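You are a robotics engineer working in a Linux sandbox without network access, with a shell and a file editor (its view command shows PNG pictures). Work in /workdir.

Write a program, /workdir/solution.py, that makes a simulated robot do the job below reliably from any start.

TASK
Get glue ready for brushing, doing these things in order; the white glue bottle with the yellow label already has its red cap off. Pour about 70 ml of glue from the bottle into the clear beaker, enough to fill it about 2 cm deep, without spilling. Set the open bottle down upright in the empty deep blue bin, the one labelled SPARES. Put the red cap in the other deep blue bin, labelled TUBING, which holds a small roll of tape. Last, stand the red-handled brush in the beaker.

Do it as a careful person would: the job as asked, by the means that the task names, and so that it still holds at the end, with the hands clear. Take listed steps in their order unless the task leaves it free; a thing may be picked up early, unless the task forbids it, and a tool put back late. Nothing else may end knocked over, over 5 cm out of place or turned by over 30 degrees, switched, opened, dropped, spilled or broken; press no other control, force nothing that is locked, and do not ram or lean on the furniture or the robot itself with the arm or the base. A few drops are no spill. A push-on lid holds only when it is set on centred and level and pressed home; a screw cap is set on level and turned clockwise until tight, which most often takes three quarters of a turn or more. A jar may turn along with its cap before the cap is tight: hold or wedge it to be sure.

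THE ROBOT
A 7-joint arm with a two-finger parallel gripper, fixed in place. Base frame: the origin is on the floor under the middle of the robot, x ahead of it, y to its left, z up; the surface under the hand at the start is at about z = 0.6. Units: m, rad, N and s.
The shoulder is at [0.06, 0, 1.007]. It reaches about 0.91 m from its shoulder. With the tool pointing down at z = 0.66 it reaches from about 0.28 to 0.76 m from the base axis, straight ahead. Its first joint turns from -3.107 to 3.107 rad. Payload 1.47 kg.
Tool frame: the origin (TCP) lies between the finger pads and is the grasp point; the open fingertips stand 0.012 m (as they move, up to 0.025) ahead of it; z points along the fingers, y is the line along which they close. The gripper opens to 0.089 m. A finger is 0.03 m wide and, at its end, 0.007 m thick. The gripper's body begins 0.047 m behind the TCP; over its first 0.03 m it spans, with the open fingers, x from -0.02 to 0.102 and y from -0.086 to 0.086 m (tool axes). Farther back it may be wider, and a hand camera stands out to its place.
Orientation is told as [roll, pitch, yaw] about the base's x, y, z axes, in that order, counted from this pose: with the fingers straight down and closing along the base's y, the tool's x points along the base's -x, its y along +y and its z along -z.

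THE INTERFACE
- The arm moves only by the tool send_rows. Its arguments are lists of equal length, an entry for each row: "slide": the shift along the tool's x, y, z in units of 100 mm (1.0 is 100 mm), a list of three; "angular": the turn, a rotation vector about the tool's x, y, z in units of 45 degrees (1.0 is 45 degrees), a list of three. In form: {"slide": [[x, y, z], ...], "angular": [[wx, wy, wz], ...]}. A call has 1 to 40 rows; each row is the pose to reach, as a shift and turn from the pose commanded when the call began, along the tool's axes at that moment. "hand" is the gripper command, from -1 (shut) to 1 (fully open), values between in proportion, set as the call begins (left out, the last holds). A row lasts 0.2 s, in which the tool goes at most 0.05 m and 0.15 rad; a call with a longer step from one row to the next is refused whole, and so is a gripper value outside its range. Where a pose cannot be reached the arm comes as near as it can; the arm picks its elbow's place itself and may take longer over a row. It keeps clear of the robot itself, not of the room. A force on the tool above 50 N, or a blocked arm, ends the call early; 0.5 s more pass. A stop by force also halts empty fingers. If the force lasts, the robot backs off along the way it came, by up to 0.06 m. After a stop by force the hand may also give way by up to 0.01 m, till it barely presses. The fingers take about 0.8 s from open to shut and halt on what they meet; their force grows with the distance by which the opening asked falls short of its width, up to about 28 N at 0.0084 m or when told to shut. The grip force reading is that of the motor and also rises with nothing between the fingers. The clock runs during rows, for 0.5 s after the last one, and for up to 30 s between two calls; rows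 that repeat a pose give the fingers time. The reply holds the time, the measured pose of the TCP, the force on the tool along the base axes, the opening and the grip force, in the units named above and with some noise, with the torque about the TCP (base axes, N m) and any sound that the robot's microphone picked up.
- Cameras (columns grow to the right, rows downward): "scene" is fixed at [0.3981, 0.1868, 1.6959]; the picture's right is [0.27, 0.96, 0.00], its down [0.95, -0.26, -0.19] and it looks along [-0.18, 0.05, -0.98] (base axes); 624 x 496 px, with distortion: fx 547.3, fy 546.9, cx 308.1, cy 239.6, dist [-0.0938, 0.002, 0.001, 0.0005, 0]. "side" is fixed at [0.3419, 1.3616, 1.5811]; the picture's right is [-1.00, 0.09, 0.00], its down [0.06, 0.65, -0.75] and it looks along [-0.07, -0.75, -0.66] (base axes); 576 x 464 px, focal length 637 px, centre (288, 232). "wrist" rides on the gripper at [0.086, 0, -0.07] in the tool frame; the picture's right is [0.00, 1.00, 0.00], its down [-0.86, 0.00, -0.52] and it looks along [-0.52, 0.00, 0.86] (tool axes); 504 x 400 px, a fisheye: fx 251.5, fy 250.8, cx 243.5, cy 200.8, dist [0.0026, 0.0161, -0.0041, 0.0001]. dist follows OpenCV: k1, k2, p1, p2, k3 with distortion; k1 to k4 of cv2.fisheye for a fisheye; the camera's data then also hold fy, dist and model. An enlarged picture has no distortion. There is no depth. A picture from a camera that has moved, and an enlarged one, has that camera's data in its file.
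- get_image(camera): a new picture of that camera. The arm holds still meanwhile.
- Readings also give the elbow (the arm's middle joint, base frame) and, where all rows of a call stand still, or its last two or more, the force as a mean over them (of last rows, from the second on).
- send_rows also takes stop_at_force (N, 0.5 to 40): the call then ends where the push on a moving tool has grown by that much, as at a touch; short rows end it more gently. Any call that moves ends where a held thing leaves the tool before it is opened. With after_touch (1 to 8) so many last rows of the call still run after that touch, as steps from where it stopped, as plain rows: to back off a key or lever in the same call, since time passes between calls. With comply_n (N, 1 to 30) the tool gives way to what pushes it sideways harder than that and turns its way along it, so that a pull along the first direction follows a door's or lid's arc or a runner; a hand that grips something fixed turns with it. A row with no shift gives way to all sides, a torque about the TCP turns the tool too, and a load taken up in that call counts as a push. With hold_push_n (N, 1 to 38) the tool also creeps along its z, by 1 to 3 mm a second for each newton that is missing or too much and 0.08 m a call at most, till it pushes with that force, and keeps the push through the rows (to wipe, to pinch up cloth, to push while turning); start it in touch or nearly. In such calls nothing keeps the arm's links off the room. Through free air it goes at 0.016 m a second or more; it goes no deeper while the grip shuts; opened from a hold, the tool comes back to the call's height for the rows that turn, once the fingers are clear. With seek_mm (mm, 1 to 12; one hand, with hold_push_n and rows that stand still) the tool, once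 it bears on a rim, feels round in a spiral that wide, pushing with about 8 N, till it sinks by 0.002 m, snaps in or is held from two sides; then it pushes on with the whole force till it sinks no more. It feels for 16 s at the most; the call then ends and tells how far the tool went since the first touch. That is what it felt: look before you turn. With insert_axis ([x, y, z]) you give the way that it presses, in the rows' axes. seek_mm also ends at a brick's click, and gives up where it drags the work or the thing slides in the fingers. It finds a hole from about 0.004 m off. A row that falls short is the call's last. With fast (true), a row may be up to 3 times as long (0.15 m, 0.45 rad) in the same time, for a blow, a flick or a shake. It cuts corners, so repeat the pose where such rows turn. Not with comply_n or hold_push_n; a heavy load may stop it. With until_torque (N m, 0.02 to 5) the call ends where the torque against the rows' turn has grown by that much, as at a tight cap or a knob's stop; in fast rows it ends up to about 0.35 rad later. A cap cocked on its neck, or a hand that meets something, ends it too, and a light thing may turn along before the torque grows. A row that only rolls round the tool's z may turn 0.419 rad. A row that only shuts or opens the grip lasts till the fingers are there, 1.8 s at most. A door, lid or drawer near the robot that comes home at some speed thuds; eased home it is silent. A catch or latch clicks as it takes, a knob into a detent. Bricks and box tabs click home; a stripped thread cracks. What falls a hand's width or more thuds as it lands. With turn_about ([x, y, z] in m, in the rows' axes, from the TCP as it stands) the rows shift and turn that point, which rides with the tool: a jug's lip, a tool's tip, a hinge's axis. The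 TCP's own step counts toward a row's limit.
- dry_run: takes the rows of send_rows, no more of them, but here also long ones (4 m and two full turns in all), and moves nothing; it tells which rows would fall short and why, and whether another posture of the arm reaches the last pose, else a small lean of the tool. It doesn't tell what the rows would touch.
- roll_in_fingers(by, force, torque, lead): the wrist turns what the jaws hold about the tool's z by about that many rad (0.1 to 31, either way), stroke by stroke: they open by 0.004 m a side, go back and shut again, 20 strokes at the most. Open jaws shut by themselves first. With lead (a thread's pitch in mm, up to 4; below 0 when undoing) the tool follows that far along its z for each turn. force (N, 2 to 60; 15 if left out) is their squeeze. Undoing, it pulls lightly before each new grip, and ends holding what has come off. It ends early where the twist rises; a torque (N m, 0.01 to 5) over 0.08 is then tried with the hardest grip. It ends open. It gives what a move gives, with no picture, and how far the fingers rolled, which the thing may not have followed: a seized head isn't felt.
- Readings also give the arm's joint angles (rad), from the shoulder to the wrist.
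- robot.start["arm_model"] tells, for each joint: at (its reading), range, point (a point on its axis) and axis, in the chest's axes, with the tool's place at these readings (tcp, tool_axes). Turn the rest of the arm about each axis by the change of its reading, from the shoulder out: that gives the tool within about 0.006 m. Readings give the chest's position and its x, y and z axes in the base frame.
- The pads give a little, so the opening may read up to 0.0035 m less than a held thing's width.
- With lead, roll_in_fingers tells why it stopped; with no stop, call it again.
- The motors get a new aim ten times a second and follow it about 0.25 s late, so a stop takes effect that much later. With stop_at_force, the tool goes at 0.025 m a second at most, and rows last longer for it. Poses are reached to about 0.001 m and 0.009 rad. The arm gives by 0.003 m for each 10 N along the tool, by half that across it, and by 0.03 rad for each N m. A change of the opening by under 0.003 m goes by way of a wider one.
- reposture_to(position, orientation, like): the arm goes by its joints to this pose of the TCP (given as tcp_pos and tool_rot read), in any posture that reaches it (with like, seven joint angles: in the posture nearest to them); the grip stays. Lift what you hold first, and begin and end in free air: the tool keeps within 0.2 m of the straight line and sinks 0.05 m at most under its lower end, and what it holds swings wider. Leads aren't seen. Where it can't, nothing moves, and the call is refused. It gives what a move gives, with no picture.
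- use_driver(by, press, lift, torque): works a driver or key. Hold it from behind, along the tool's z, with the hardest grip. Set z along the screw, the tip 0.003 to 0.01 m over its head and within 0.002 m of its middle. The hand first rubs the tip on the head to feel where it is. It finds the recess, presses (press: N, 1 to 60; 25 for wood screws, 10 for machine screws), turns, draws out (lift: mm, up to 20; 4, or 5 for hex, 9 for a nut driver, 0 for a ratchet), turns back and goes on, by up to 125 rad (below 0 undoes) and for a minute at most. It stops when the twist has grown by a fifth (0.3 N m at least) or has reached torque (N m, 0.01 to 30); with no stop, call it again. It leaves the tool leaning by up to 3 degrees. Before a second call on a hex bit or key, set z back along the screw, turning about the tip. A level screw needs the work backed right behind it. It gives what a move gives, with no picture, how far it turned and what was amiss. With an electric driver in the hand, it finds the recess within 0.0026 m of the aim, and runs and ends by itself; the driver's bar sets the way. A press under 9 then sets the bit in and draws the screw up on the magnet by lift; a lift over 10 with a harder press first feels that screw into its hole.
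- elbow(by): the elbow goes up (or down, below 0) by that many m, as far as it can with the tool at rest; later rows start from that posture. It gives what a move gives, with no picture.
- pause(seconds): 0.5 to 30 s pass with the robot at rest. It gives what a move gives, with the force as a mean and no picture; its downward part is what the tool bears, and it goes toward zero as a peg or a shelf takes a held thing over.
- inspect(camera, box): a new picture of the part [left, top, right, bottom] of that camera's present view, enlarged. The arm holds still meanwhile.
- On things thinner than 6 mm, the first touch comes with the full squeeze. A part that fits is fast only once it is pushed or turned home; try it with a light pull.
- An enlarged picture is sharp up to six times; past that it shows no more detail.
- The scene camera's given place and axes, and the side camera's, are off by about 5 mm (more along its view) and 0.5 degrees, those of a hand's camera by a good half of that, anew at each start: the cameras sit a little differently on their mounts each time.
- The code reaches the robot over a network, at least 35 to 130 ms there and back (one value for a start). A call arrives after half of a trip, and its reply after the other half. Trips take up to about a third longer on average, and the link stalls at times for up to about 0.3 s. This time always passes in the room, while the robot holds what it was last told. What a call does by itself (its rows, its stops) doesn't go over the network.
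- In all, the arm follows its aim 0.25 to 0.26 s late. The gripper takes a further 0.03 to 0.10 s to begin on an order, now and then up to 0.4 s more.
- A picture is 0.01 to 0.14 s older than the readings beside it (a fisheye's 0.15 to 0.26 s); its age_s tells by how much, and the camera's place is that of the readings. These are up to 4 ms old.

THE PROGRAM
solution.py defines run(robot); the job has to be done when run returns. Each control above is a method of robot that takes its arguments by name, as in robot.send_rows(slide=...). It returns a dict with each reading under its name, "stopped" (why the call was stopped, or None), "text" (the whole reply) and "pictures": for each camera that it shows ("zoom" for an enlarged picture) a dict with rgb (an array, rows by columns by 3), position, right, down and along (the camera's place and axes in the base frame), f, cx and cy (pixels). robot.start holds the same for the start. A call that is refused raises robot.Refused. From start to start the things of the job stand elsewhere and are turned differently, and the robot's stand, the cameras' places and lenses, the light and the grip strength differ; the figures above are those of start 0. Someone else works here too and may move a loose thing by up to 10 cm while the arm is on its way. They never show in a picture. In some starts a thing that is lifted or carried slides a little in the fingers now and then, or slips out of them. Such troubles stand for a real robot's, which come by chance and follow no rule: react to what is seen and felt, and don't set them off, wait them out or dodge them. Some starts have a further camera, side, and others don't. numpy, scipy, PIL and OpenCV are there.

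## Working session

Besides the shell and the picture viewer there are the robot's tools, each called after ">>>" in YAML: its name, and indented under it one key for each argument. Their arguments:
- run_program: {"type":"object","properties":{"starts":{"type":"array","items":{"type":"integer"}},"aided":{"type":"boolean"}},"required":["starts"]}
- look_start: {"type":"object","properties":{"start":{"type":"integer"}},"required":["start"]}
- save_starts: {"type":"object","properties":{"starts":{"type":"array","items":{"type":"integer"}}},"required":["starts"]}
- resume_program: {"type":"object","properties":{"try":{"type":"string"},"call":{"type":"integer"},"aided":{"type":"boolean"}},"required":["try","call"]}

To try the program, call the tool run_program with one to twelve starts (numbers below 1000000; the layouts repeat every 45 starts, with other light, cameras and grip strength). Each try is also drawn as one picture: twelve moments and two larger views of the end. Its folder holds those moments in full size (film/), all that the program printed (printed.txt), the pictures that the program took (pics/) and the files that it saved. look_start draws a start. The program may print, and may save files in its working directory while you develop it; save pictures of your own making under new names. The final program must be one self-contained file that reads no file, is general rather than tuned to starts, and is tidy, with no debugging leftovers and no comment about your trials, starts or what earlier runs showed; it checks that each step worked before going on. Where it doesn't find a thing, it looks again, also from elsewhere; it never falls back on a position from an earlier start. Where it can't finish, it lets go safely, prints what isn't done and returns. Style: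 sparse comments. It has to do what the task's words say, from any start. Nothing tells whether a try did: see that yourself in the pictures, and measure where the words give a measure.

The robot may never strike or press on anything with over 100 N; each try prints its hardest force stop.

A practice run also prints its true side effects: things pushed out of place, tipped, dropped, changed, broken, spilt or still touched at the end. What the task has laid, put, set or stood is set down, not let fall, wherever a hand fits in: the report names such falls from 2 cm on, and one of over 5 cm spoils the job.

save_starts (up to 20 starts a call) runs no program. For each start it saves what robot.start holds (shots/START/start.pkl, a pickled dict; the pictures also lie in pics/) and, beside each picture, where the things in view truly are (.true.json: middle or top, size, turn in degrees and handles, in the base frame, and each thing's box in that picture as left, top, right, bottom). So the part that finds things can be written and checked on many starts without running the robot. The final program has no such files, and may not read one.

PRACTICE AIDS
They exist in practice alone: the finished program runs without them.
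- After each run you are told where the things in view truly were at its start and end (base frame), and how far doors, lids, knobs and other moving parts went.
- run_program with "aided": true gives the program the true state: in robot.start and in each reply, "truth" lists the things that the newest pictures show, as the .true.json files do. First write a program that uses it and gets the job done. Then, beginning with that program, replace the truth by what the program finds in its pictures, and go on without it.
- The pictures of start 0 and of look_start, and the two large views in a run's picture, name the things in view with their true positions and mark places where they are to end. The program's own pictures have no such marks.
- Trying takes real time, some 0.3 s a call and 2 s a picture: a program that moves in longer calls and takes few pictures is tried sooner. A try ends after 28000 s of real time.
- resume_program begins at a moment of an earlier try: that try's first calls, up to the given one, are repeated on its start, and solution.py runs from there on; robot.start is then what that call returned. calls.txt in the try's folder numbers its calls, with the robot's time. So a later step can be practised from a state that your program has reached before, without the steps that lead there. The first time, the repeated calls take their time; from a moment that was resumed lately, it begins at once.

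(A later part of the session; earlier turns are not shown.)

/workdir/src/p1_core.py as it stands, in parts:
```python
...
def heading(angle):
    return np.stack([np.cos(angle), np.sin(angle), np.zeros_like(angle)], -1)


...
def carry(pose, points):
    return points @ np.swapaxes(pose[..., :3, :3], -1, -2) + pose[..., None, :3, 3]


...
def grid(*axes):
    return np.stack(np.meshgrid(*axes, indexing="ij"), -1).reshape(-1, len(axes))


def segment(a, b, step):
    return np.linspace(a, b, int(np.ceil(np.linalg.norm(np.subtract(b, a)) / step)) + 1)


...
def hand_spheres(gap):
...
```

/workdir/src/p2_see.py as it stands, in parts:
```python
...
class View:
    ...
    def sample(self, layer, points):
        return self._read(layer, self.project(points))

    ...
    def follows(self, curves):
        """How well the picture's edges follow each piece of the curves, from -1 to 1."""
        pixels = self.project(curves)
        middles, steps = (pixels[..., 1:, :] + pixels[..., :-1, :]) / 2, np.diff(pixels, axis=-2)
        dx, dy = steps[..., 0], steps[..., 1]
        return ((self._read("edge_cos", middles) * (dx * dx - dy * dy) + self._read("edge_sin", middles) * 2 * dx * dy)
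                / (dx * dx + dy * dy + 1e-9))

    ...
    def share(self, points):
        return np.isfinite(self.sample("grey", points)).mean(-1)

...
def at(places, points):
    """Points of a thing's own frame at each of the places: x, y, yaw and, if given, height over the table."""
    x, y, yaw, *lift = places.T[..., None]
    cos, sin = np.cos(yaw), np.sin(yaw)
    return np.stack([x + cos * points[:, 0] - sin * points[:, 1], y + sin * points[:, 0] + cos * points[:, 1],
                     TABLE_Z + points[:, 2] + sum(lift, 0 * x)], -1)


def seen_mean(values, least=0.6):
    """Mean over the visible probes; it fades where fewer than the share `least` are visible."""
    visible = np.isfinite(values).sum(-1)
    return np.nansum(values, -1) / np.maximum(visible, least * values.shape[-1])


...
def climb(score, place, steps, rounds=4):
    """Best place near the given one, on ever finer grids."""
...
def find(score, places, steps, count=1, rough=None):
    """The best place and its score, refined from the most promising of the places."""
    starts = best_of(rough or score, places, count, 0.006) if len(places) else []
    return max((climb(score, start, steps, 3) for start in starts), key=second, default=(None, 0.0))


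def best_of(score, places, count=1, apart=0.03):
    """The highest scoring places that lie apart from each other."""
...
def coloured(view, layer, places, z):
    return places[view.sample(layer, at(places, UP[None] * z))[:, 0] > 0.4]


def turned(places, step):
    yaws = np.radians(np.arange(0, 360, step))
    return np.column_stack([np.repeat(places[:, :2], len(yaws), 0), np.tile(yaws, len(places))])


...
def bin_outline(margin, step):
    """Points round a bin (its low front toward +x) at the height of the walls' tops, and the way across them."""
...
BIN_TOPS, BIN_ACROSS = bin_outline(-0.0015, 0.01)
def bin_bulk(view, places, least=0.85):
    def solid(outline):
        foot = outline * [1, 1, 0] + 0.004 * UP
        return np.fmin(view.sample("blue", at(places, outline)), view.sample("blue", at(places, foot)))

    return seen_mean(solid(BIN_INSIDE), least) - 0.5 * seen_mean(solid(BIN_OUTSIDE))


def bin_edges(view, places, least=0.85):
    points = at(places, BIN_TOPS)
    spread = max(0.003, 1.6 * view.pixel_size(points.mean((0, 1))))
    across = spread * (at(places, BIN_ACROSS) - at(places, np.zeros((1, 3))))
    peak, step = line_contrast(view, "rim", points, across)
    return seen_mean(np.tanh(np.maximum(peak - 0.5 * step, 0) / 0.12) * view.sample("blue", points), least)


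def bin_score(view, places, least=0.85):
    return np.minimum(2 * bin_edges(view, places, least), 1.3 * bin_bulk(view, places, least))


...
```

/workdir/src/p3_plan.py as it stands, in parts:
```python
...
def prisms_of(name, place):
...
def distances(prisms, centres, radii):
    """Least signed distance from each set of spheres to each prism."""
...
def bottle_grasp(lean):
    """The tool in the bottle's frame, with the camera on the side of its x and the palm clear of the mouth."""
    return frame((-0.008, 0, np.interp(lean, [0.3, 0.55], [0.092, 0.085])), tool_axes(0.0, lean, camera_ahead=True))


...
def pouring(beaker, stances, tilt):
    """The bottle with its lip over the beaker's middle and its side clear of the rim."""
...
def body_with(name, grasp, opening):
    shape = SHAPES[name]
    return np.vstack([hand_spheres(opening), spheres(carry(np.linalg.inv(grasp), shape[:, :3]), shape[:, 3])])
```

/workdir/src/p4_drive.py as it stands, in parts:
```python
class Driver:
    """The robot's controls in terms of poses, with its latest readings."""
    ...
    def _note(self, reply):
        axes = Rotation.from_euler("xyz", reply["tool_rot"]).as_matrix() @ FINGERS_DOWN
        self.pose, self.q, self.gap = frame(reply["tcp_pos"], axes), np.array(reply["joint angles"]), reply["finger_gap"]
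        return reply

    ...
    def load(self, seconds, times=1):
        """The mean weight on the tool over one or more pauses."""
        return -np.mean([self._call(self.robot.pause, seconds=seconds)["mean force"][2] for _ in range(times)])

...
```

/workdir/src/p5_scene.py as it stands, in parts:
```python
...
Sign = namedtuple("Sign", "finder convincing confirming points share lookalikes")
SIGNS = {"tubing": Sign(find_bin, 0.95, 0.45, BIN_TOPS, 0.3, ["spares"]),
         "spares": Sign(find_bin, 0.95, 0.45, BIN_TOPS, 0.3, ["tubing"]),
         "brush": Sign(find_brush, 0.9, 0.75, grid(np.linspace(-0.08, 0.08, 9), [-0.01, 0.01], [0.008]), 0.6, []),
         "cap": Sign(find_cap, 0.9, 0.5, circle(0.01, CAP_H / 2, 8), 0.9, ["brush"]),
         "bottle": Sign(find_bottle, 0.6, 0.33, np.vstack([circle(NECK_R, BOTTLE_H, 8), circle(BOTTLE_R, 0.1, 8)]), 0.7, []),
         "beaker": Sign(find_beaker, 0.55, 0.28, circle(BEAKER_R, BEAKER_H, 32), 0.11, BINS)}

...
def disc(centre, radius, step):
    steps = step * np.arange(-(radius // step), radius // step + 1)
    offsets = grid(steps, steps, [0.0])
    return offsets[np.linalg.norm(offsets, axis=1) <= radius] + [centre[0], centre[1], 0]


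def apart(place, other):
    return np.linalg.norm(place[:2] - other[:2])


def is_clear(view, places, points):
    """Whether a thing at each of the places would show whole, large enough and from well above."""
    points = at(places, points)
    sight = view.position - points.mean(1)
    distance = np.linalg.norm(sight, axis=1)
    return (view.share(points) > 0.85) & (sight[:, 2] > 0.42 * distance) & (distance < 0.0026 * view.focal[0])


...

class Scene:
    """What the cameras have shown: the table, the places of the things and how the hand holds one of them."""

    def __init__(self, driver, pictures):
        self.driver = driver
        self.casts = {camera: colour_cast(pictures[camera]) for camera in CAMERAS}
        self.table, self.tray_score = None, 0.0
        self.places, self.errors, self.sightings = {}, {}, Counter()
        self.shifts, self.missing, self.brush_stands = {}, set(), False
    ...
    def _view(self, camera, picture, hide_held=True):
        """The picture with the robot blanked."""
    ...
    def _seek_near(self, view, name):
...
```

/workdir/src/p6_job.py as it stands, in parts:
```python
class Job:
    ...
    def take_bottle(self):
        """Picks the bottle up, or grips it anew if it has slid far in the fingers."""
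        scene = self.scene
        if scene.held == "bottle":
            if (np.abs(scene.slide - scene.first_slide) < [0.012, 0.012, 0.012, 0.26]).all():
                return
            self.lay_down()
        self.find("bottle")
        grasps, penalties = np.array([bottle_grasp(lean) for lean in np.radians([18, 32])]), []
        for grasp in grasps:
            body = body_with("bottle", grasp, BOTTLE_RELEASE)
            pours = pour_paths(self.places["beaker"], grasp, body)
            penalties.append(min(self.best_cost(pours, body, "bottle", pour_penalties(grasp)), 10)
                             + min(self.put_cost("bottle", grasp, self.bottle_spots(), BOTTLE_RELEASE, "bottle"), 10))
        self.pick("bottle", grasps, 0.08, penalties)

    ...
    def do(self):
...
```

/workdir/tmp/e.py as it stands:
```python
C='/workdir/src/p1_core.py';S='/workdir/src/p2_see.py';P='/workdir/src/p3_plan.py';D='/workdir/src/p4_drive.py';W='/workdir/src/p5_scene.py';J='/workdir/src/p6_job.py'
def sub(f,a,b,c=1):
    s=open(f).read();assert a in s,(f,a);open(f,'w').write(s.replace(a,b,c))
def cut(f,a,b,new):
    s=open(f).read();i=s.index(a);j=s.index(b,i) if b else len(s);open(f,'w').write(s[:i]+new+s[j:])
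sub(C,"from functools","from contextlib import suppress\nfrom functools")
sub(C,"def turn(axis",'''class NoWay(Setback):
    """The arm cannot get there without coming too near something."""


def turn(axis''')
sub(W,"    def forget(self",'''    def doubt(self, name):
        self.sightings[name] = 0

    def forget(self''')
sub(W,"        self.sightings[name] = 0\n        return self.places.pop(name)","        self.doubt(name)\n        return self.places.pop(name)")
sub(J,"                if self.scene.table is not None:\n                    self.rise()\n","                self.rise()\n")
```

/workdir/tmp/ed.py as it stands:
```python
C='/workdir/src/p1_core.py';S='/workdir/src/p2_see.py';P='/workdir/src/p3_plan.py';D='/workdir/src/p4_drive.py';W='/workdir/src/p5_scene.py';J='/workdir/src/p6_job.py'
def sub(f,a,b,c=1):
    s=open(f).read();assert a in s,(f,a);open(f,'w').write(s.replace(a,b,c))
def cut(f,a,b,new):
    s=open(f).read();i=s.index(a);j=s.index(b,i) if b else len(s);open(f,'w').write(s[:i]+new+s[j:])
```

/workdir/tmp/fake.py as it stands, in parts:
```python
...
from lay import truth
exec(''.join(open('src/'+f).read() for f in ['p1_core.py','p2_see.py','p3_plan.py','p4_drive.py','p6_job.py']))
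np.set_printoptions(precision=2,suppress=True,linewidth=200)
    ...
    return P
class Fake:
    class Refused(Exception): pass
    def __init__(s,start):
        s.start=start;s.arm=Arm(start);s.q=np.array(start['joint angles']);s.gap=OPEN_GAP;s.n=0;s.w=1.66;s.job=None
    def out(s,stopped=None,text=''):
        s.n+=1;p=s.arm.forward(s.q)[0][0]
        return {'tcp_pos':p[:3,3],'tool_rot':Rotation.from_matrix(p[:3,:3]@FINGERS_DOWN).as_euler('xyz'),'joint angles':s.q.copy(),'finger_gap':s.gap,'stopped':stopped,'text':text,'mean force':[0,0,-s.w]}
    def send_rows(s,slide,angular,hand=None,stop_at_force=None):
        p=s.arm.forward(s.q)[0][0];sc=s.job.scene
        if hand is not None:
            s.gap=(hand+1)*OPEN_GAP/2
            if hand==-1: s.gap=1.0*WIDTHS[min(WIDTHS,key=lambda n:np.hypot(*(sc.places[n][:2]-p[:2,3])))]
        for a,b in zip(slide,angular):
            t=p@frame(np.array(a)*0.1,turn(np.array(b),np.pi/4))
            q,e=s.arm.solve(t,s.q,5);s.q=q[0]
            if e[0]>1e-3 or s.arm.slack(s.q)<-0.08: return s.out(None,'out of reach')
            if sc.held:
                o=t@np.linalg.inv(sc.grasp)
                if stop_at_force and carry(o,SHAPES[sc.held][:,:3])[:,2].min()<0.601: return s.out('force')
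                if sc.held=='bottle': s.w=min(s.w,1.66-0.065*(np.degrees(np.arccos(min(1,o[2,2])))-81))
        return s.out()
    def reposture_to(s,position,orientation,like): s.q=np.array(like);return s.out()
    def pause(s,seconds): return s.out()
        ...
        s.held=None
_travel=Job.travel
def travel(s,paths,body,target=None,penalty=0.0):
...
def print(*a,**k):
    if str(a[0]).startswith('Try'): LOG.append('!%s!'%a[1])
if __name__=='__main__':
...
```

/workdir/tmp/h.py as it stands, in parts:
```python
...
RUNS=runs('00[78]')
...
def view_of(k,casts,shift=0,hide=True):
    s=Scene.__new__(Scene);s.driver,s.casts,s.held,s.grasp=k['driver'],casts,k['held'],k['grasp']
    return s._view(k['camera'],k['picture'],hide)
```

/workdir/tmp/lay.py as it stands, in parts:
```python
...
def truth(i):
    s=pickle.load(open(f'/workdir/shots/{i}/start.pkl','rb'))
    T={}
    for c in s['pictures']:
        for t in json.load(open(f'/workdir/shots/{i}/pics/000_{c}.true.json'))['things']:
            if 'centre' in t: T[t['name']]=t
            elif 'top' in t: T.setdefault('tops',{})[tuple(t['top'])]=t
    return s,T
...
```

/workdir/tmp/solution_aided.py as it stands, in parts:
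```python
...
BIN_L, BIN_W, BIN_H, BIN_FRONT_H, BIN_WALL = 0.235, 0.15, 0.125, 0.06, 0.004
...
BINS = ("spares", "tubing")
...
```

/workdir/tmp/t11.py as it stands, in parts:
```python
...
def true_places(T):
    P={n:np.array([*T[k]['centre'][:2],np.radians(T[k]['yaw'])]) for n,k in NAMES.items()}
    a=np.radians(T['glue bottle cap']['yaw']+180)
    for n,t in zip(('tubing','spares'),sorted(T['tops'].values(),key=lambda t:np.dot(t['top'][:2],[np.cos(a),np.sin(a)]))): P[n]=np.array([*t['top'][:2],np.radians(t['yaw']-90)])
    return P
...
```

View /workdir/tmp/m.png

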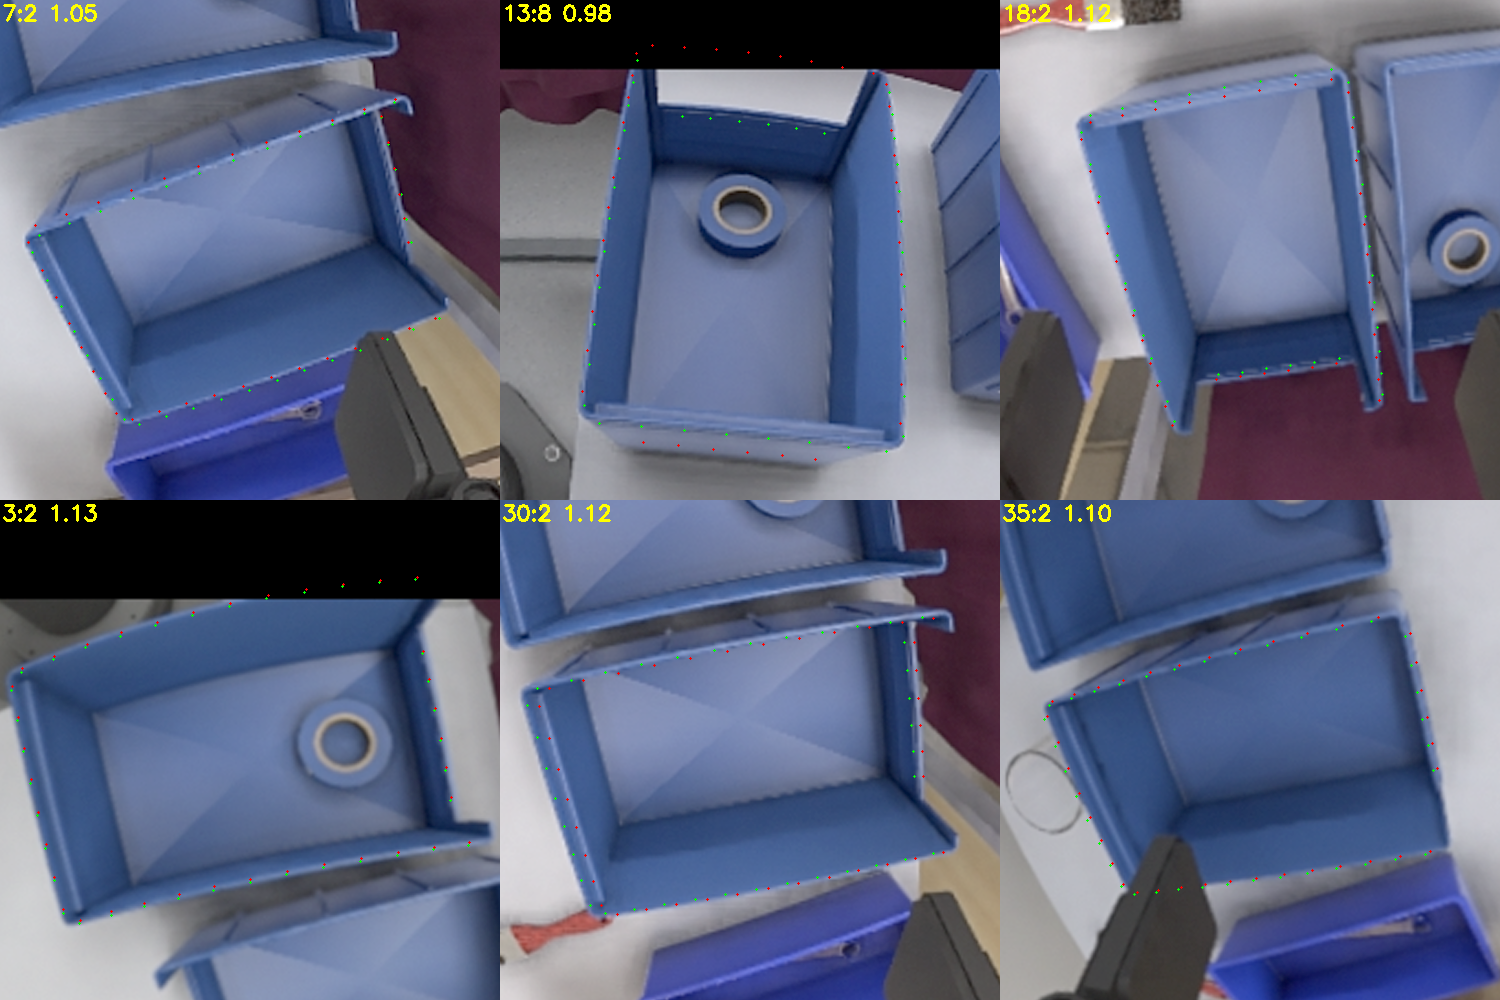

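```bash
cd /workdir; cat > tmp/t14.py <<'E'
exec(open('tmp/t11.py').read().split("for i in eval")[0])
part=int(sys.argv[1]);cases=[]
def gen():
    for i in range(part,60,2):
        st,T=truth(i);P=true_places(T);d=Driver(types.SimpleNamespace(start=st));s=Scene(d,st['pictures'])
        for c in CAMERAS: yield '%d%s'%(i,c[0]),s._view(c,st['pictures'][c]),P
    for run in RUNS[part::2]:
        S,K,casts,_=load(run)
        for i,k in enumerate(K):
            if i>1 and k['camera']=='wrist': yield '%s:%dw'%(run[9:],i),view_of(k,casts),k['places']
x,y=BIN_L/2-.002,BIN_W/2-.002
FOOT=np.vstack([segment(a,b,.02)[:-1] for a,b in zip([(x,y,.003),(-x,y,.003),(-x,-y,.003),(x,-y,.003)],[(-x,y,.003),(-x,-y,.003),(x,-y,.003),(x,y,.003)])]+[[(x,y,.003)]])
GAP=grid([x],[-.04,-.02,0,.02,.04],[.08,.1,.115]);BACK=GAP*[-1,1,1]
steps=np.arange(-0.012,0.0125,0.002);offsets=grid(steps,steps,np.radians(np.add.outer([0,180],np.arange(-6,6.5,1.5)).ravel()))
out=[]
for tag,v,P in gen():
    for n in BINS:
        p=P[n]
        if not is_clear(v,p[None],BIN_TOPS)[0]: continue
        pl=turned(coloured(v,'blue',coloured(v,'blue',disc(p,.02,.01),.004),.07),6)
        if not len(pl): continue
        bulk=partial(bin_bulk,v);c=climb(bulk,best_of(bulk,pl)[0],(.005,.005,.05),2)[0]+offsets
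        out.append((tag+n[0],p,c,np.array([bin_edges(v,c),seen_mean(v.follows(at(c,FOOT))),bulk(c),seen_mean(v.sample('blue',at(c,BACK)))-seen_mean(v.sample('blue',at(c,GAP)))],np.float32)))
pickle.dump(out,open('tmp/bins%d.pkl'%part,'wb'))
E
cat > tmp/t14r.py <<'E'
import pickle,numpy as np
R=pickle.load(open('tmp/bins0.pkl','rb'))+pickle.load(open('tmp/bins1.pkl','rb'))
for w in [(1,0,0,0),(1,.5,0,0),(1,1,0,0),(1,0,.5,0),(1,0,1,0),(1,0,0,.2),(1,.5,0,.2),(1,.5,.5,0),(1,.5,.5,.2),(1,.5,1,.3),(1,1,1,.3)]:
    o={'w':[],'s':[]};fl=[]
    for tag,p,c,s in R:
        b=c[np.argmax(np.dot(w,s))];f=np.cos(b[2]-p[2])<.9;o[tag[-2]].append((f,1000*np.hypot(*(b-p)[:2])))
        if f and tag[-2]=='w': fl.append(tag)
    print(w,*['%s n%d flips %d err50/95/max %s'%(k,len(a),sum(x[0] for x in a),np.percentile([x[1] for x in a],[50,95,100]).round()) for k,a in o.items()],fl[:6])
E
export OMP_NUM_THREADS=1; (python tmp/t14.py 0 &  python tmp/t14.py 1; wait); python tmp/t14r.py
```

```text
(1, 0, 0, 0) w n94 flips 2 err50/95/max [ 4.  9. 13.] s n108 flips 8 err50/95/max [ 7. 18. 22.] ['41ws', '13:8wt']
(1, 0.5, 0, 0) w n94 flips 2 err50/95/max [ 4.  8. 11.] s n108 flips 5 err50/95/max [ 7. 18. 22.] ['41ws', '13:8wt']
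(1, 1, 0, 0) w n94 flips 2 err50/95/max [ 4.  8. 11.] s n108 flips 3 err50/95/max [ 7. 17. 22.] ['41ws', '13:8wt']
(1, 0, 0.5, 0) w n94 flips 0 err50/95/max [ 4.  8. 11.] s n108 flips 6 err50/95/max [ 7. 16. 22.] []
(1, 0, 1, 0) w n94 flips 1 err50/95/max [ 4.  8. 22.] s n108 flips 6 err50/95/max [ 7. 17. 24.] ['39ws']
(1, 0, 0, 0.2) w n94 flips 0 err50/95/max [ 5. 13. 18.] s n108 flips 9 err50/95/max [ 8. 20. 27.] []
(1, 0.5, 0, 0.2) w n94 flips 0 err50/95/max [ 4. 10. 18.] s n108 flips 5 err50/95/max [ 7. 18. 27.] []
(1, 0.5, 0.5, 0) w n94 flips 1 err50/95/max [ 4.  8. 11.] s n108 flips 2 err50/95/max [ 7. 15. 22.] ['41ws']
(1, 0.5, 0.5, 0.2) w n94 flips 1 err50/95/max [ 4.  9. 25.] s n108 flips 5 err50/95/max [ 7. 17. 27.] ['39ws']
(1, 0.5, 1, 0.3) w n94 flips 1 err50/95/max [ 4.  9. 22.] s n108 flips 7 err50/95/max [ 8. 18. 27.] ['39ws']
(1, 1, 1, 0.3) w n94 flips 1 err50/95/max [ 4.  9. 25.] s n108 flips 4 err50/95/max [ 7. 16. 27.] ['39ws']
```

```bash
cd /workdir; cat tmp/ed.py > tmp/e.py; cat >> tmp/e.py <<'E'
sub(S,"BIN_TOPS, BIN_ACROSS = bin_outline(-0.0015, 0.01)\n","""BIN_TOPS, BIN_ACROSS = bin_outline(-0.0015, 0.01)
BIN_FOOT = np.vstack([segment(a, b, 0.02) for a, b in pairwise([(1, 1, 1), (-1, 1, 1), (-1, -1, 1), (1, -1, 1), (1, 1, 1)]
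                                                               * np.array([BIN_L / 2 - 0.002, BIN_W / 2 - 0.002, 0.003]))])
""")
sub(C,"from itertools import product","from itertools import pairwise, product")
sub(S,"""    bulk, edges = partial(bin_bulk, view), partial(bin_edges, view)
""","""    def fit(places):
        return bin_edges(view, places) + 0.5 * bin_bulk(view, places) + 0.5 * seen_mean(view.follows(at(places, BIN_FOOT)))

    bulk = partial(bin_bulk, view)
""")
sub(S,"place = find(edges, climb(bulk","place = find(fit, climb(bulk")
sub(W,"""        if score > sign.confirming:
            self._note(view, name, place[:3])
        elif in_view:
            self.missing.add(name)""","""        if score > sign.confirming and place is not None:
            self._note(view, name, place[:3])
        if score <= sign.confirming and in_view:
            self.missing.add(name)""")
sub(W,"return known, bin_score(","return None, bin_score(")
E
python tmp/e.py; cat > tmp/t15.py <<'E'
exec(open('tmp/h.py').read())
rng=np.random.default_rng(0);out=[]
for run in eval(sys.argv[1])[int(sys.argv[2])::2]:
    S,K,casts,_=load(run);last={}
    for i,k in enumerate(K):
        last.update(k['true'])
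        if k['camera']!='wrist' or i<6: continue
        t=k['pose'][:3,3];h=k['held'];v=None
        for n in SIGNS:
            if n==h or (n not in BINS and n not in last): continue
            p=k['places'][n] if n in BINS else np.array([*last[n]['centre'][:2],np.radians(last[n]['yaw'])])
            if n not in BINS and last[n]['centre'][2]>.675: continue
            tilt=np.degrees(np.arccos(min(1,(k['pose']@np.linalg.inv(k['grasp']))[2,2]))) if h else 0
            if not {'bottle':not h and apart(t,p)<.03,'cap':not h and apart(t,p)<.03,'brush':not h and apart(t,p)<.08,'beaker':(h=='bottle' and 30<tilt<79 or h=='brush' and tilt>60) and apart(t,p)<.1,'spares':h=='bottle' and apart(t,p)<.08 and t[2]>.8,'tubing':h=='cap' and apart(t,p)<.1 and t[2]>.75}[n]: continue
            v=v or view_of(k,casts);s=Scene.__new__(Scene);s.places={b:k['places'][b] for b in BINS};s.errors={n:.006};r=[]
            for j in range(7):
                q=p+(j>0)*rng.uniform(.03,.1)*heading(rng.uniform(0,6.3));s.places[n]=q;sh=v.share(at(q[None],SIGNS[n].points))[0]
                f,sc=s._seek_near(v,n) if sh>0.02 else (None,0);r.append((sh,sc,0 if f is None else apart(f,p)))
            out.append((n+('-'+h if n=='beaker' else ''),'%s:%d'%(run[9:],i),t[2],tilt,r))
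pickle.dump(out,open('tmp/near%s.pkl'%sys.argv[2],'wb'))
E
cat > tmp/t15r.py <<'E'
import pickle,numpy as np
np.set_printoptions(precision=2,suppress=True,linewidth=220)
R=pickle.load(open('tmp/near0.pkl','rb'))+pickle.load(open('tmp/near1.pkl','rb'))
for n in sorted(set(r[0] for r in R)):
    A=[r for r in R if r[0]==n];print(n,len(A),'share',np.percentile([r[4][0][0] for r in A],[0,10,50]),'true',np.percentile([r[4][0][1] for r in A],[0,10,25,50]),'err',np.percentile([1000*r[4][0][2] for r in A],[50,90,100]))
    print('   low',*['%s z%.2f t%.0f sh%.2f %.2f|'%(r[1],r[2],r[3],*r[4][0][:2]) for r in sorted(A,key=lambda r:r[4][0][1])[:7]])
    F=[(x[1],x[0],r[1]) for r in A for x in r[4][1:] if x[0]>.1];print('   false',np.percentile([f[0] for f in F],[50,75,90,97]),*['%s sh%.2f %.2f|'%f[::-1] for f in sorted(F)[::-1][:5]])
E
export OMP_NUM_THREADS=1; (python tmp/t15.py "runs('008')" 0 &  python tmp/t15.py "runs('008')" 1; wait); python tmp/t15r.py
```

```text
beaker-bottle 44 share [0.59 0.93 1.  ] true [0.56 0.74 0.84 0.89] err [ 2.88  6.49 11.31]
   low 26:11 z0.74 t72 sh1.00 0.56| 7:11 z0.74 t72 sh1.00 0.70| 26:10 z0.74 t60 sh1.00 0.71| 13:11 z0.74 t72 sh1.00 0.72| 42:11 z0.74 t72 sh1.00 0.73| 18:11 z0.74 t72 sh1.00 0.75| 7:9 z0.86 t40 sh1.00 0.76|
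   false [0.14 0.19 0.26 0.33] 26:11 sh0.12 0.60| 26:10 sh0.22 0.52| 18:11 sh0.50 0.43| 2:10 sh0.41 0.38| 35:11 sh0.22 0.38|
beaker-brush 9 share [0.12 0.12 0.19] true [0.4  0.43 0.53 0.67] err [2.7  5.49 8.06]
   low 7:36 z0.75 t76 sh0.16 0.40| 9:42 z0.75 t76 sh0.12 0.44| 7:34 z0.92 t76 sh0.22 0.53| 11:36 z0.76 t76 sh0.12 0.53| 11:34 z0.92 t76 sh0.25 0.67| 7:35 z0.86 t76 sh0.22 0.84| 11:35 z0.86 t76 sh0.19 0.96|
   false [0.17 0.23 0.27 0.33] 11:35 sh0.25 0.39| 9:42 sh0.16 0.33| 7:34 sh0.28 0.28| 9:41 sh0.16 0.27| 11:35 sh0.28 0.27|
bottle 32 share [0.75 0.81 1.  ] true [0.43 0.53 0.73 0.8 ] err [2.64 3.82 4.03]
   low 30:7 z0.69 t0 sh0.81 0.43| 26:7 z0.69 t0 sh0.75 0.51| 9:7 z0.69 t0 sh0.94 0.52| 2:7 z0.69 t0 sh0.81 0.53| 3:7 z0.69 t0 sh0.75 0.54| 42:7 z0.69 t0 sh0.81 0.57| 9:6 z0.80 t0 sh1.00 0.69|
   false [0.02 0.06 0.13 0.2 ] 21:6 sh1.00 0.31| 18:7 sh0.81 0.24| 18:7 sh0.81 0.23| 18:6 sh1.00 0.22| 7:6 sh1.00 0.21|
brush 78 share [0.28 0.78 1.  ] true [0.   1.02 1.13 1.18] err [ 3.27  6.25 10.59]
   low 26:32 z0.63 t0 sh0.28 0.00| 9:36 z0.80 t0 sh1.00 0.91| 21:46 z0.63 t0 sh0.67 0.91| 21:49 z0.63 t0 sh0.50 0.99| 9:32 z0.63 t0 sh0.44 1.00| 21:48 z0.69 t0 sh0.72 1.00| 26:31 z0.69 t0 sh0.56 1.00|
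   false [0.09 0.34 0.53 0.7 ] 35:32 sh1.00 0.86| 21:38 sh1.00 0.85| 35:35 sh1.00 0.83| 11:32 sh1.00 0.82| 26:37 sh1.00 0.81|
cap 31 share [1. 1. 1.] true [0.76 1.   1.   1.  ] err [3.23 5.57 9.14]
   low 35:27 z0.80 t0 sh1.00 0.76| 11:22 z0.80 t0 sh1.00 1.00| 11:23 z0.69 t0 sh1.00 1.00| 11:24 z0.63 t0 sh1.00 1.00| 11:28 z0.80 t0 sh1.00 1.00| 21:22 z0.80 t0 sh1.00 1.00| 21:23 z0.69 t0 sh1.00 1.00|
   false [0. 0. 0. 0.] 9:28 sh1.00 0.00| 9:28 sh1.00 0.00| 9:28 sh1.00 0.00| 9:28 sh1.00 0.00| 9:28 sh1.00 0.00|
spares 8 share [0.59 0.59 0.59] true [1.07 1.15 1.19 1.22] err [0. 0. 0.]
   low 35:17 z0.86 t0 sh0.59 1.07| 26:18 z0.87 t0 sh0.66 1.18| 21:18 z0.86 t0 sh0.59 1.19| 11:18 z0.86 t0 sh0.62 1.22| 2:18 z0.87 t0 sh0.66 1.23| 13:20 z0.86 t0 sh0.59 1.23| 7:18 z0.86 t0 sh0.59 1.27|
   false [0.19 0.42 0.67 0.79] 21:18 sh0.67 0.86| 35:17 sh0.68 0.79| 9:18 sh0.62 0.79| 13:20 sh0.59 0.76| 26:18 sh0.67 0.71|
tubing 8 share [0.72 0.72 0.75] true [0.87 0.93 0.97 1.  ] err [0. 0. 0.]
   low 13:28 z0.80 t0 sh0.76 0.87| 7:26 z0.80 t0 sh0.72 0.96| 9:26 z0.81 t0 sh0.74 0.97| 26:26 z0.80 t0 sh0.76 1.00| 21:26 z0.81 t0 sh0.80 1.00| 35:25 z0.80 t0 sh0.82 1.10| 2:26 z0.80 t0 sh0.72 1.17|
   false [0.2  0.45 0.6  0.67] 21:26 sh0.72 0.69| 35:25 sh0.75 0.67| 21:26 sh0.76 0.67| 2:26 sh0.74 0.62| 21:26 sh0.83 0.61|
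```

```bash
cd /workdir; cat tmp/ed.py > tmp/e.py; cat >> tmp/e.py <<'E'
sub(W,"Sign(find_bin, 0.95, 0.45,","Sign(find_bin, 0.95, 0.8,",2)
sub(W,"Sign(find_brush, 0.9, 0.75, grid(np.linspace(-0.08, 0.08, 9), [-0.01, 0.01], [0.008]), 0.6,","Sign(find_brush, 0.9, 0.87, grid(np.linspace(-0.08, 0.08, 9), [-0.01, 0.01], [0.008]), 0.42,")
sub(W,"0.55, 0.28,","0.55, 0.36,")
F='/workdir/tmp/fake.py'
sub(F,"'p4_drive.py','p6_job.py'","'p4_drive.py','p5_scene.py','p6_job.py'")
sub(F,"class Fake:","WIDTHS=dict(bottle=.052,cap=.027,brush=.021)\nclass Fake:")
cut(F,"class Scene:","_travel=Job",'''_Scene=Scene
class Scene(_Scene):
    def __init__(s,driver,pictures):
        super().__init__(driver,pictures);s.places.update(PL);s.table=TAB
    def locate_table(s): pass
    def look(s,cam,names=0):
        if s.held: s.slide=s.first_slide=np.zeros(4)
        s.brush_stands=s.held!='brush' and 'brush' not in s.places
    def is_sure(s,n):
        s.count=getattr(s,'count',0)+1;return n in s.places and s.count>2
    def take(s,n):
        super().take(n);z=s.grasp[:3,2];LOG.append('%s L%.0f'%(n,np.degrees(np.arctan2(z[0],-z[2]))))
''')
sub(F,"    if str(a[0]).startswith('Try'): LOG.append('!%s!'%a[1])","    LOG.append('!%s!'%a[0])")
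E
python tmp/e.py; cat > exp/spy.py <<'E'


import pickle, time
LOG = []
NAMES = dict(bottle='glue bottle', beaker='lab beaker', cap='glue bottle cap', brush='glue brush')
_look, _locate = Scene.look, Scene.locate_table


def look(s, camera, names=SIGNS):
    _look(s, camera, names)
    k = next(l for l in LOG[::-1] if l['kind'] == 'look'); n = sum(l['kind'] == 'look' for l in LOG) - 1
    k.update(held=s.held, grasp=s.grasp, places=dict(s.places), shifts=dict(s.shifts), missing=set(s.missing), slide=s.slide, names=list(names),
             pose=s.driver.pose, q=s.driver.q, gap=s.driver.gap, errors=dict(s.errors), sightings=dict(s.sightings), stands=s.brush_stands)


def locate(s):
    _locate(s)
    LOG.append(dict(kind='start', start={k: v for k, v in s.driver.robot.start.items() if k != 'pictures'}, table=s.table))
    for k in LOG:
        if k['kind'] == 'look':
            k.update(held=None, grasp=None, places={}, shifts={}, missing=set(), slide=None, names=[], pose=s.driver.pose, q=s.driver.q, gap=s.driver.gap)


Scene.look, Scene.locate_table = look, locate


class Spy:
    def __init__(s, robot): s.r = robot; s.start = robot.start; s.Refused = robot.Refused
    def __getattr__(s, name):
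        def call(**k):
            try: o = getattr(s.r, name)(**k)
            except s.Refused as e:
                print('REFUSED', name, str(e)[:80]); raise
            if (o.get('stopped') and 'as was asked' not in o['stopped']) or 'out of reach' in o['text'] or 'sound' in o:
                print('  ', name, o.get('time'), o.get('stopped'), o.get('force'), o.get('sound'))
            LOG.append(dict(kind='call', real=time.time(), name=name, args=k, reply={a: b for a, b in o.items() if a not in ('pictures', 'truth')}))
            if name == 'get_image':
                p = dict(o['pictures'][k['camera']]); p['rgb'] = cv2.imencode('.png', p['rgb'])[1]
                LOG.append(dict(kind='look', camera=k['camera'], picture=p, truth=o.get('truth')))
            return o
        return call


def run(robot):
    try: Job(Spy(robot)).do()
    finally: pickle.dump(LOG, open('log.pkl', 'wb'))
E
cat > build.sh <<'E'
cd /workdir; cat src/p1_core.py src/p2_see.py src/p3_plan.py src/p4_drive.py src/p5_scene.py src/p6_job.py $1 > solution.py
E
export OMP_NUM_THREADS=1; (python tmp/fake.py 'range(0,45,2)' > tmp/o1.txt 2>&1 &  python tmp/fake.py 'range(1,45,2)' > tmp/o2.txt 2>&1; wait); cat tmp/o1.txt tmp/o2.txt | sort -n | sed 's/!Poured [0-9]* ml by weight.!//; s/!All four steps are done.!/OK/' > tmp/o3.txt; head -8 tmp/o3.txt | cut -c1-260; grep -c OK tmp/o3.txt; grep '!' tmp/o3.txt | cut -c1-400; grep -o 'beak([0-9]*' tmp/o3.txt | sort | uniq -c | sort -k2 -t'(' -n | head -5
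```

```text
0 None(127,48,0.73) bott(68,74,0.32) bottle L32 beak(10,61,0.67)  spar(12,78,0.96) [2] cap(6,113,0.27) cap L15 tubi(9,64,0.59) brus(71,159,0.34) brush L0 [2] beak(62,147,0.27) OK n88 t19
1 None(127,95,0.81) bott(51,145,0.46) bottle L32 beak(10,84,0.69)  spar(12,88,0.43) cap(71,121,0.27) cap L0 tubi(8,101,0.28) brus(8,92,0.29) brush L-15 tabl(69,109,0.36) brus(25,111,0.90) brush L24 [2] beak(81,127,0.65) OK n100 t25
2 None(141,110,0.62) bott(130,148,0.66) bottle L18 beak(17,123,0.68)  spar(26,85,0.49) cap(71,122,0.15) cap L-0 tubi(8,67,0.40) brus(69,167,0.48) brush L-15 tabl(69,141,0.63) brus(49,145,0.50) brush L24 [2] beak(46,164,0.50) OK n101 t34
3 None(141,68,0.48) bott(82,116,0.39) bottle L18 beak(5,77,0.19)  spar(28,56,1.02) cap(60,105,0.23) cap L0 tubi(8,86,0.57) brus(49,143,0.70) brush L24 [2] beak(16,141,0.47) OK n85 t17
4 None(127,77,0.82) bott(33,78,0.45) bottle L18 beak(6,73,0.54)  [2] spar(29,93,0.97) cap(22,112,0.16) cap L0 tubi(8,31,0.35) brus(49,90,0.83) brush L24 [2] beak(144,77,0.32) OK n92 t19
5 None(127,96,0.91) bott(58,93,0.50) bottle L18 beak(6,58,0.42)  spar(30,61,1.05) cap(71,74,0.20) cap L0 tubi(8,85,0.71) brus(19,73,0.36) brush L30 tabl(61,112,0.53) brus(49,131,0.51) brush L24 [2] beak(64,89,0.63) OK n107 t25
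6 None(141,63,0.50) bott(45,119,0.95) bottle L18 beak(6,94,0.56)  spar(30,63,1.05) cap(71,105,0.23) cap L-0 tubi(8,86,0.58) brus(5,88,0.87) brush L-15 tabl(69,99,0.31) brus(37,146,0.73) brush L24 [2] beak(126,141,0.71) OK n100 t22
7 None(141,123,0.53) bott(91,105,0.32) bottle L32 beak(11,88,0.53)  spar(12,101,0.23) [2] cap(64,79,0.24) cap L15 tubi(9,99,0.38) brus(41,136,0.33) brush L24 [2] beak(84,104,0.39) OK n88 t21
45
      1 beak(5
     15 beak(6
      9 beak(10
     10 beak(11
      2 beak(13
```

```bash
cd /workdir; cat > tmp/t16.py <<'E'
exec(open('tmp/h.py').read())
for lean in 18,25,32:
    g=bottle_grasp(np.radians(lean));hand=hand_spheres(.052);bot=body_with('bottle',g,.052)[len(hand):]
    for roll in 0,35:
      o=[]
      for t in 40,52,64,76,84,88,93,97,101:
        p=pouring((0,0),[0,np.radians(roll),0],np.radians(t))@g
        o.append('%d:%.0f/%.0f'%(t,*[1000*distances(prisms_of('beaker',(0,0,0)),carry(p,b[:,:3]),b[:,3])[0,0] for b in (hand,bot)]))
      print(lean,roll,*o)
E
python tmp/t16.py
```

```text
18 0 40:47/17 52:35/18 64:34/17 76:21/19 84:15/17 88:11/17 93:7/17 97:3/17 101:-2/18
18 35 40:35/18 52:18/18 64:17/17 76:18/19 84:19/18 88:17/17 93:13/17 97:10/17 101:6/18
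25 0 40:45/17 52:33/18 64:33/17 76:27/19 84:18/17 88:15/17 93:12/17 97:8/17 101:5/18
25 35 40:33/18 52:16/18 64:16/17 76:19/19 84:20/18 88:18/17 93:15/17 97:12/17 101:9/18
32 0 40:44/17 52:32/18 64:31/17 76:35/19 84:24/17 88:20/17 93:15/17 97:13/17 101:10/18
32 35 40:32/18 52:15/18 64:14/17 76:19/19 84:22/18 88:20/17 93:16/17 97:14/17 101:11/18
```

```bash
cd /workdir; sed -i 's/np.radians(\[18, 32\])/np.radians([18, 25, 32])/' src/p6_job.py; bash build.sh exp/spy.py; python -c "import ast;ast.parse(open('solution.py').read())"
```

```text
(no output)
```

>>> run_program:
  starts: [21,26,13,3]
  aided: true

```text
start 21: the program ran to its end; ended at 609 s after 227 calls; force stops 0; side effects: none; picture: runs/010_start21/film.png
truly, at the start (base frame, m): glue bottle middle [0.412, 0.197, 0.666], turned 66.0 degrees; lab beaker middle [0.478, 0.303, 0.647], turned -178.0 degrees; shelf bin top [0.245, 0.484, 0.604], turned 38.0 degrees; glue bottle cap middle [0.322, 0.102, 0.608], turned -135.0 degrees; shelf bin top [0.122, 0.354, 0.604], turned -135.0 degrees; glue brush middle [0.607, 0.429, 0.606], turned 58.0 degrees
truly, at the end (base frame, m): glue bottle middle [0.26, 0.47, 0.67], turned 3.0 degrees; lab beaker middle [0.478, 0.303, 0.647], turned -178.0 degrees; shelf bin top [0.245, 0.484, 0.604], turned 38.0 degrees; glue bottle cap middle [0.119, 0.313, 0.612], turned 140.0 degrees; shelf bin top [0.122, 0.354, 0.604], turned -135.0 degrees; glue brush middle [0.486, 0.317, 0.678], turned -123.0 degrees; spares bin middle [0.245, 0.484, 0.662], turned 38.0 degrees; spanner middle [0.413, 0.631, 0.608], turned -47.0 degrees; tubing bin middle [0.122, 0.354, 0.662], turned -135.0 degrees; blue parts bin middle [0.401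, 0.64, 0.637], turned -124.0 degrees
   send_rows 53.6 stopped in row 8: the held thing left the tool; the commanded pose is now the measured one [0.7, 0.1, 0.6] None
Trying again: the bottle slipped out of the fingers.
Poured 69 ml by weight.
   send_rows 535.8 stopped in row 7: the held thing left the tool; the commanded pose is now the measured one [1.1, 0.0, -1.3] None
Trying again: the brush slipped out of the fingers.
All four steps are done.

start 26: the program ran to its end; ended at 894 s after 424 calls; force stops 0; side effects: beaker was pushed out of place; picture: runs/010_start26/film.png
truly, at the start (base frame, m): glue bottle middle [0.352, 0.45, 0.666], turned 15.0 degrees; lab beaker middle [0.633, 0.434, 0.647], turned 40.0 degrees; shelf bin top [0.179, 0.615, 0.604], turned -134.0 degrees; glue bottle cap middle [0.337, 0.168, 0.608], turned -135.0 degrees; shelf bin top [0.136, 0.419, 0.604], turned -135.0 degrees; glue brush middle [0.589, 0.537, 0.606], turned -133.0 degrees; tubing bin middle [0.136, 0.419, 0.662], turned -135.0 degrees; insulating tape middle [0.094, 0.462, 0.613], turned -135.0 degrees; spares bin middle [0.179, 0.615, 0.662], turned -134.0 degrees
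truly, at the end (base frame, m): glue bottle middle [0.174, 0.64, 0.67], turned 122.0 degrees; lab beaker middle [0.675, 0.492, 0.647], turned 43.0 degrees; shelf bin top [0.179, 0.615, 0.604], turned -134.0 degrees; glue bottle cap middle [0.116, 0.38, 0.612], turned -21.0 degrees; shelf bin top [0.136, 0.419, 0.604], turned -135.0 degrees; glue brush middle [0.692, 0.503, 0.679], turned -162.0 degrees; spanner middle [0.428, 0.697, 0.608], turned -47.0 degrees; blue parts bin middle [0.416, 0.706, 0.637], turned -124.0 degrees
Poured 72 ml by weight.
Trying again: something has moved at the table.
Trying again: the brush did not come down where it should.
Trying again: something has moved at the beaker.
Trying again: the brush did not come down where it should.
Trying again: the brush did not come down where it should.
Trying again: the brush did not come down where it should.
Trying again: something has moved at the brush.
Trying again: something has moved at the beaker.
All four steps are done.

start 13: the program ran to its end; ended at 617 s after 199 calls; force stops 0; side effects: none; picture: runs/010_start13/film.png
truly, at the start (base frame, m): glue bottle middle [0.3, 0.282, 0.666], turned -62.0 degrees; lab beaker middle [0.47, 0.404, 0.647], turned -166.0 degrees; shelf bin top [0.307, 0.64, 0.604], turned 46.0 degrees; glue bottle cap middle [0.389, 0.177, 0.608], turned -135.0 degrees; shelf bin top [0.189, 0.429, 0.604], turned -135.0 degrees; glue brush middle [0.652, 0.57, 0.606], turned -157.0 degrees
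truly, at the end (base frame, m): glue bottle middle [0.323, 0.628, 0.67], turned -143.0 degrees; lab beaker middle [0.471, 0.404, 0.647], turned -166.0 degrees; glue bottle cap middle [0.219, 0.427, 0.612], turned -31.0 degrees; shelf bin top [0.189, 0.429, 0.604], turned -135.0 degrees; glue brush middle [0.476, 0.419, 0.678], turned -115.0 degrees; tubing bin middle [0.189, 0.429, 0.662], turned -135.0 degrees; spares bin middle [0.307, 0.64, 0.662], turned 46.0 degrees; blue parts bin middle [0.467, 0.715, 0.637], turned -124.0 degrees; spanner middle [0.48, 0.706, 0.608], turned -47.0 degrees; insulating tape middle [0.146, 0.472, 0.613], turned -135.0 degrees
REFUSED reposture_to it found no way there; nothing moved
Poured 70 ml by weight.
All four steps are done.

start 3: the program ran to its end; ended at 657 s after 229 calls; force stops 0; side effects: none; picture: runs/010_start3/film.png
truly, at the start (base frame, m): glue bottle middle [0.379, 0.192, 0.666], turned -152.0 degrees; lab beaker middle [0.567, 0.641, 0.647], turned 5.0 degrees; shelf bin top [0.221, 0.643, 0.604], turned 50.0 degrees; glue bottle cap middle [0.332, 0.233, 0.608], turned -135.0 degrees; shelf bin top [0.132, 0.486, 0.604], turned -135.0 degrees; glue brush middle [0.625, 0.44, 0.606], turned 29.0 degrees
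truly, at the end (base frame, m): glue bottle middle [0.244, 0.64, 0.67], turned 137.0 degrees; lab beaker middle [0.567, 0.641, 0.647], turned 5.0 degrees; shelf bin top [0.221, 0.643, 0.604], turned 50.0 degrees; glue bottle cap middle [0.129, 0.448, 0.612], turned -64.0 degrees; shelf bin top [0.132, 0.486, 0.604], turned -135.0 degrees; glue brush middle [0.566, 0.623, 0.678], turned 88.0 degrees; spares bin middle [0.221, 0.643, 0.662], turned 50.0 degrees; tubing bin middle [0.132, 0.486, 0.662], turned -135.0 degrees; insulating tape middle [0.09, 0.528, 0.613], turned -135.0 degrees; blue parts bin middle [0.411, 0.772, 0.637], turned -124.0 degrees; maroon dust sheet middle [-0.109, 0.599, 0.67]; spanner middle [0.423, 0.762, 0.608], turned -47.0 degrees
Poured 67 ml by weight.
REFUSED reposture_to it found no way there; nothing moved
Trying again: something has moved at the brush.
Trying again: something has moved at the beaker.
All four steps are done.
```

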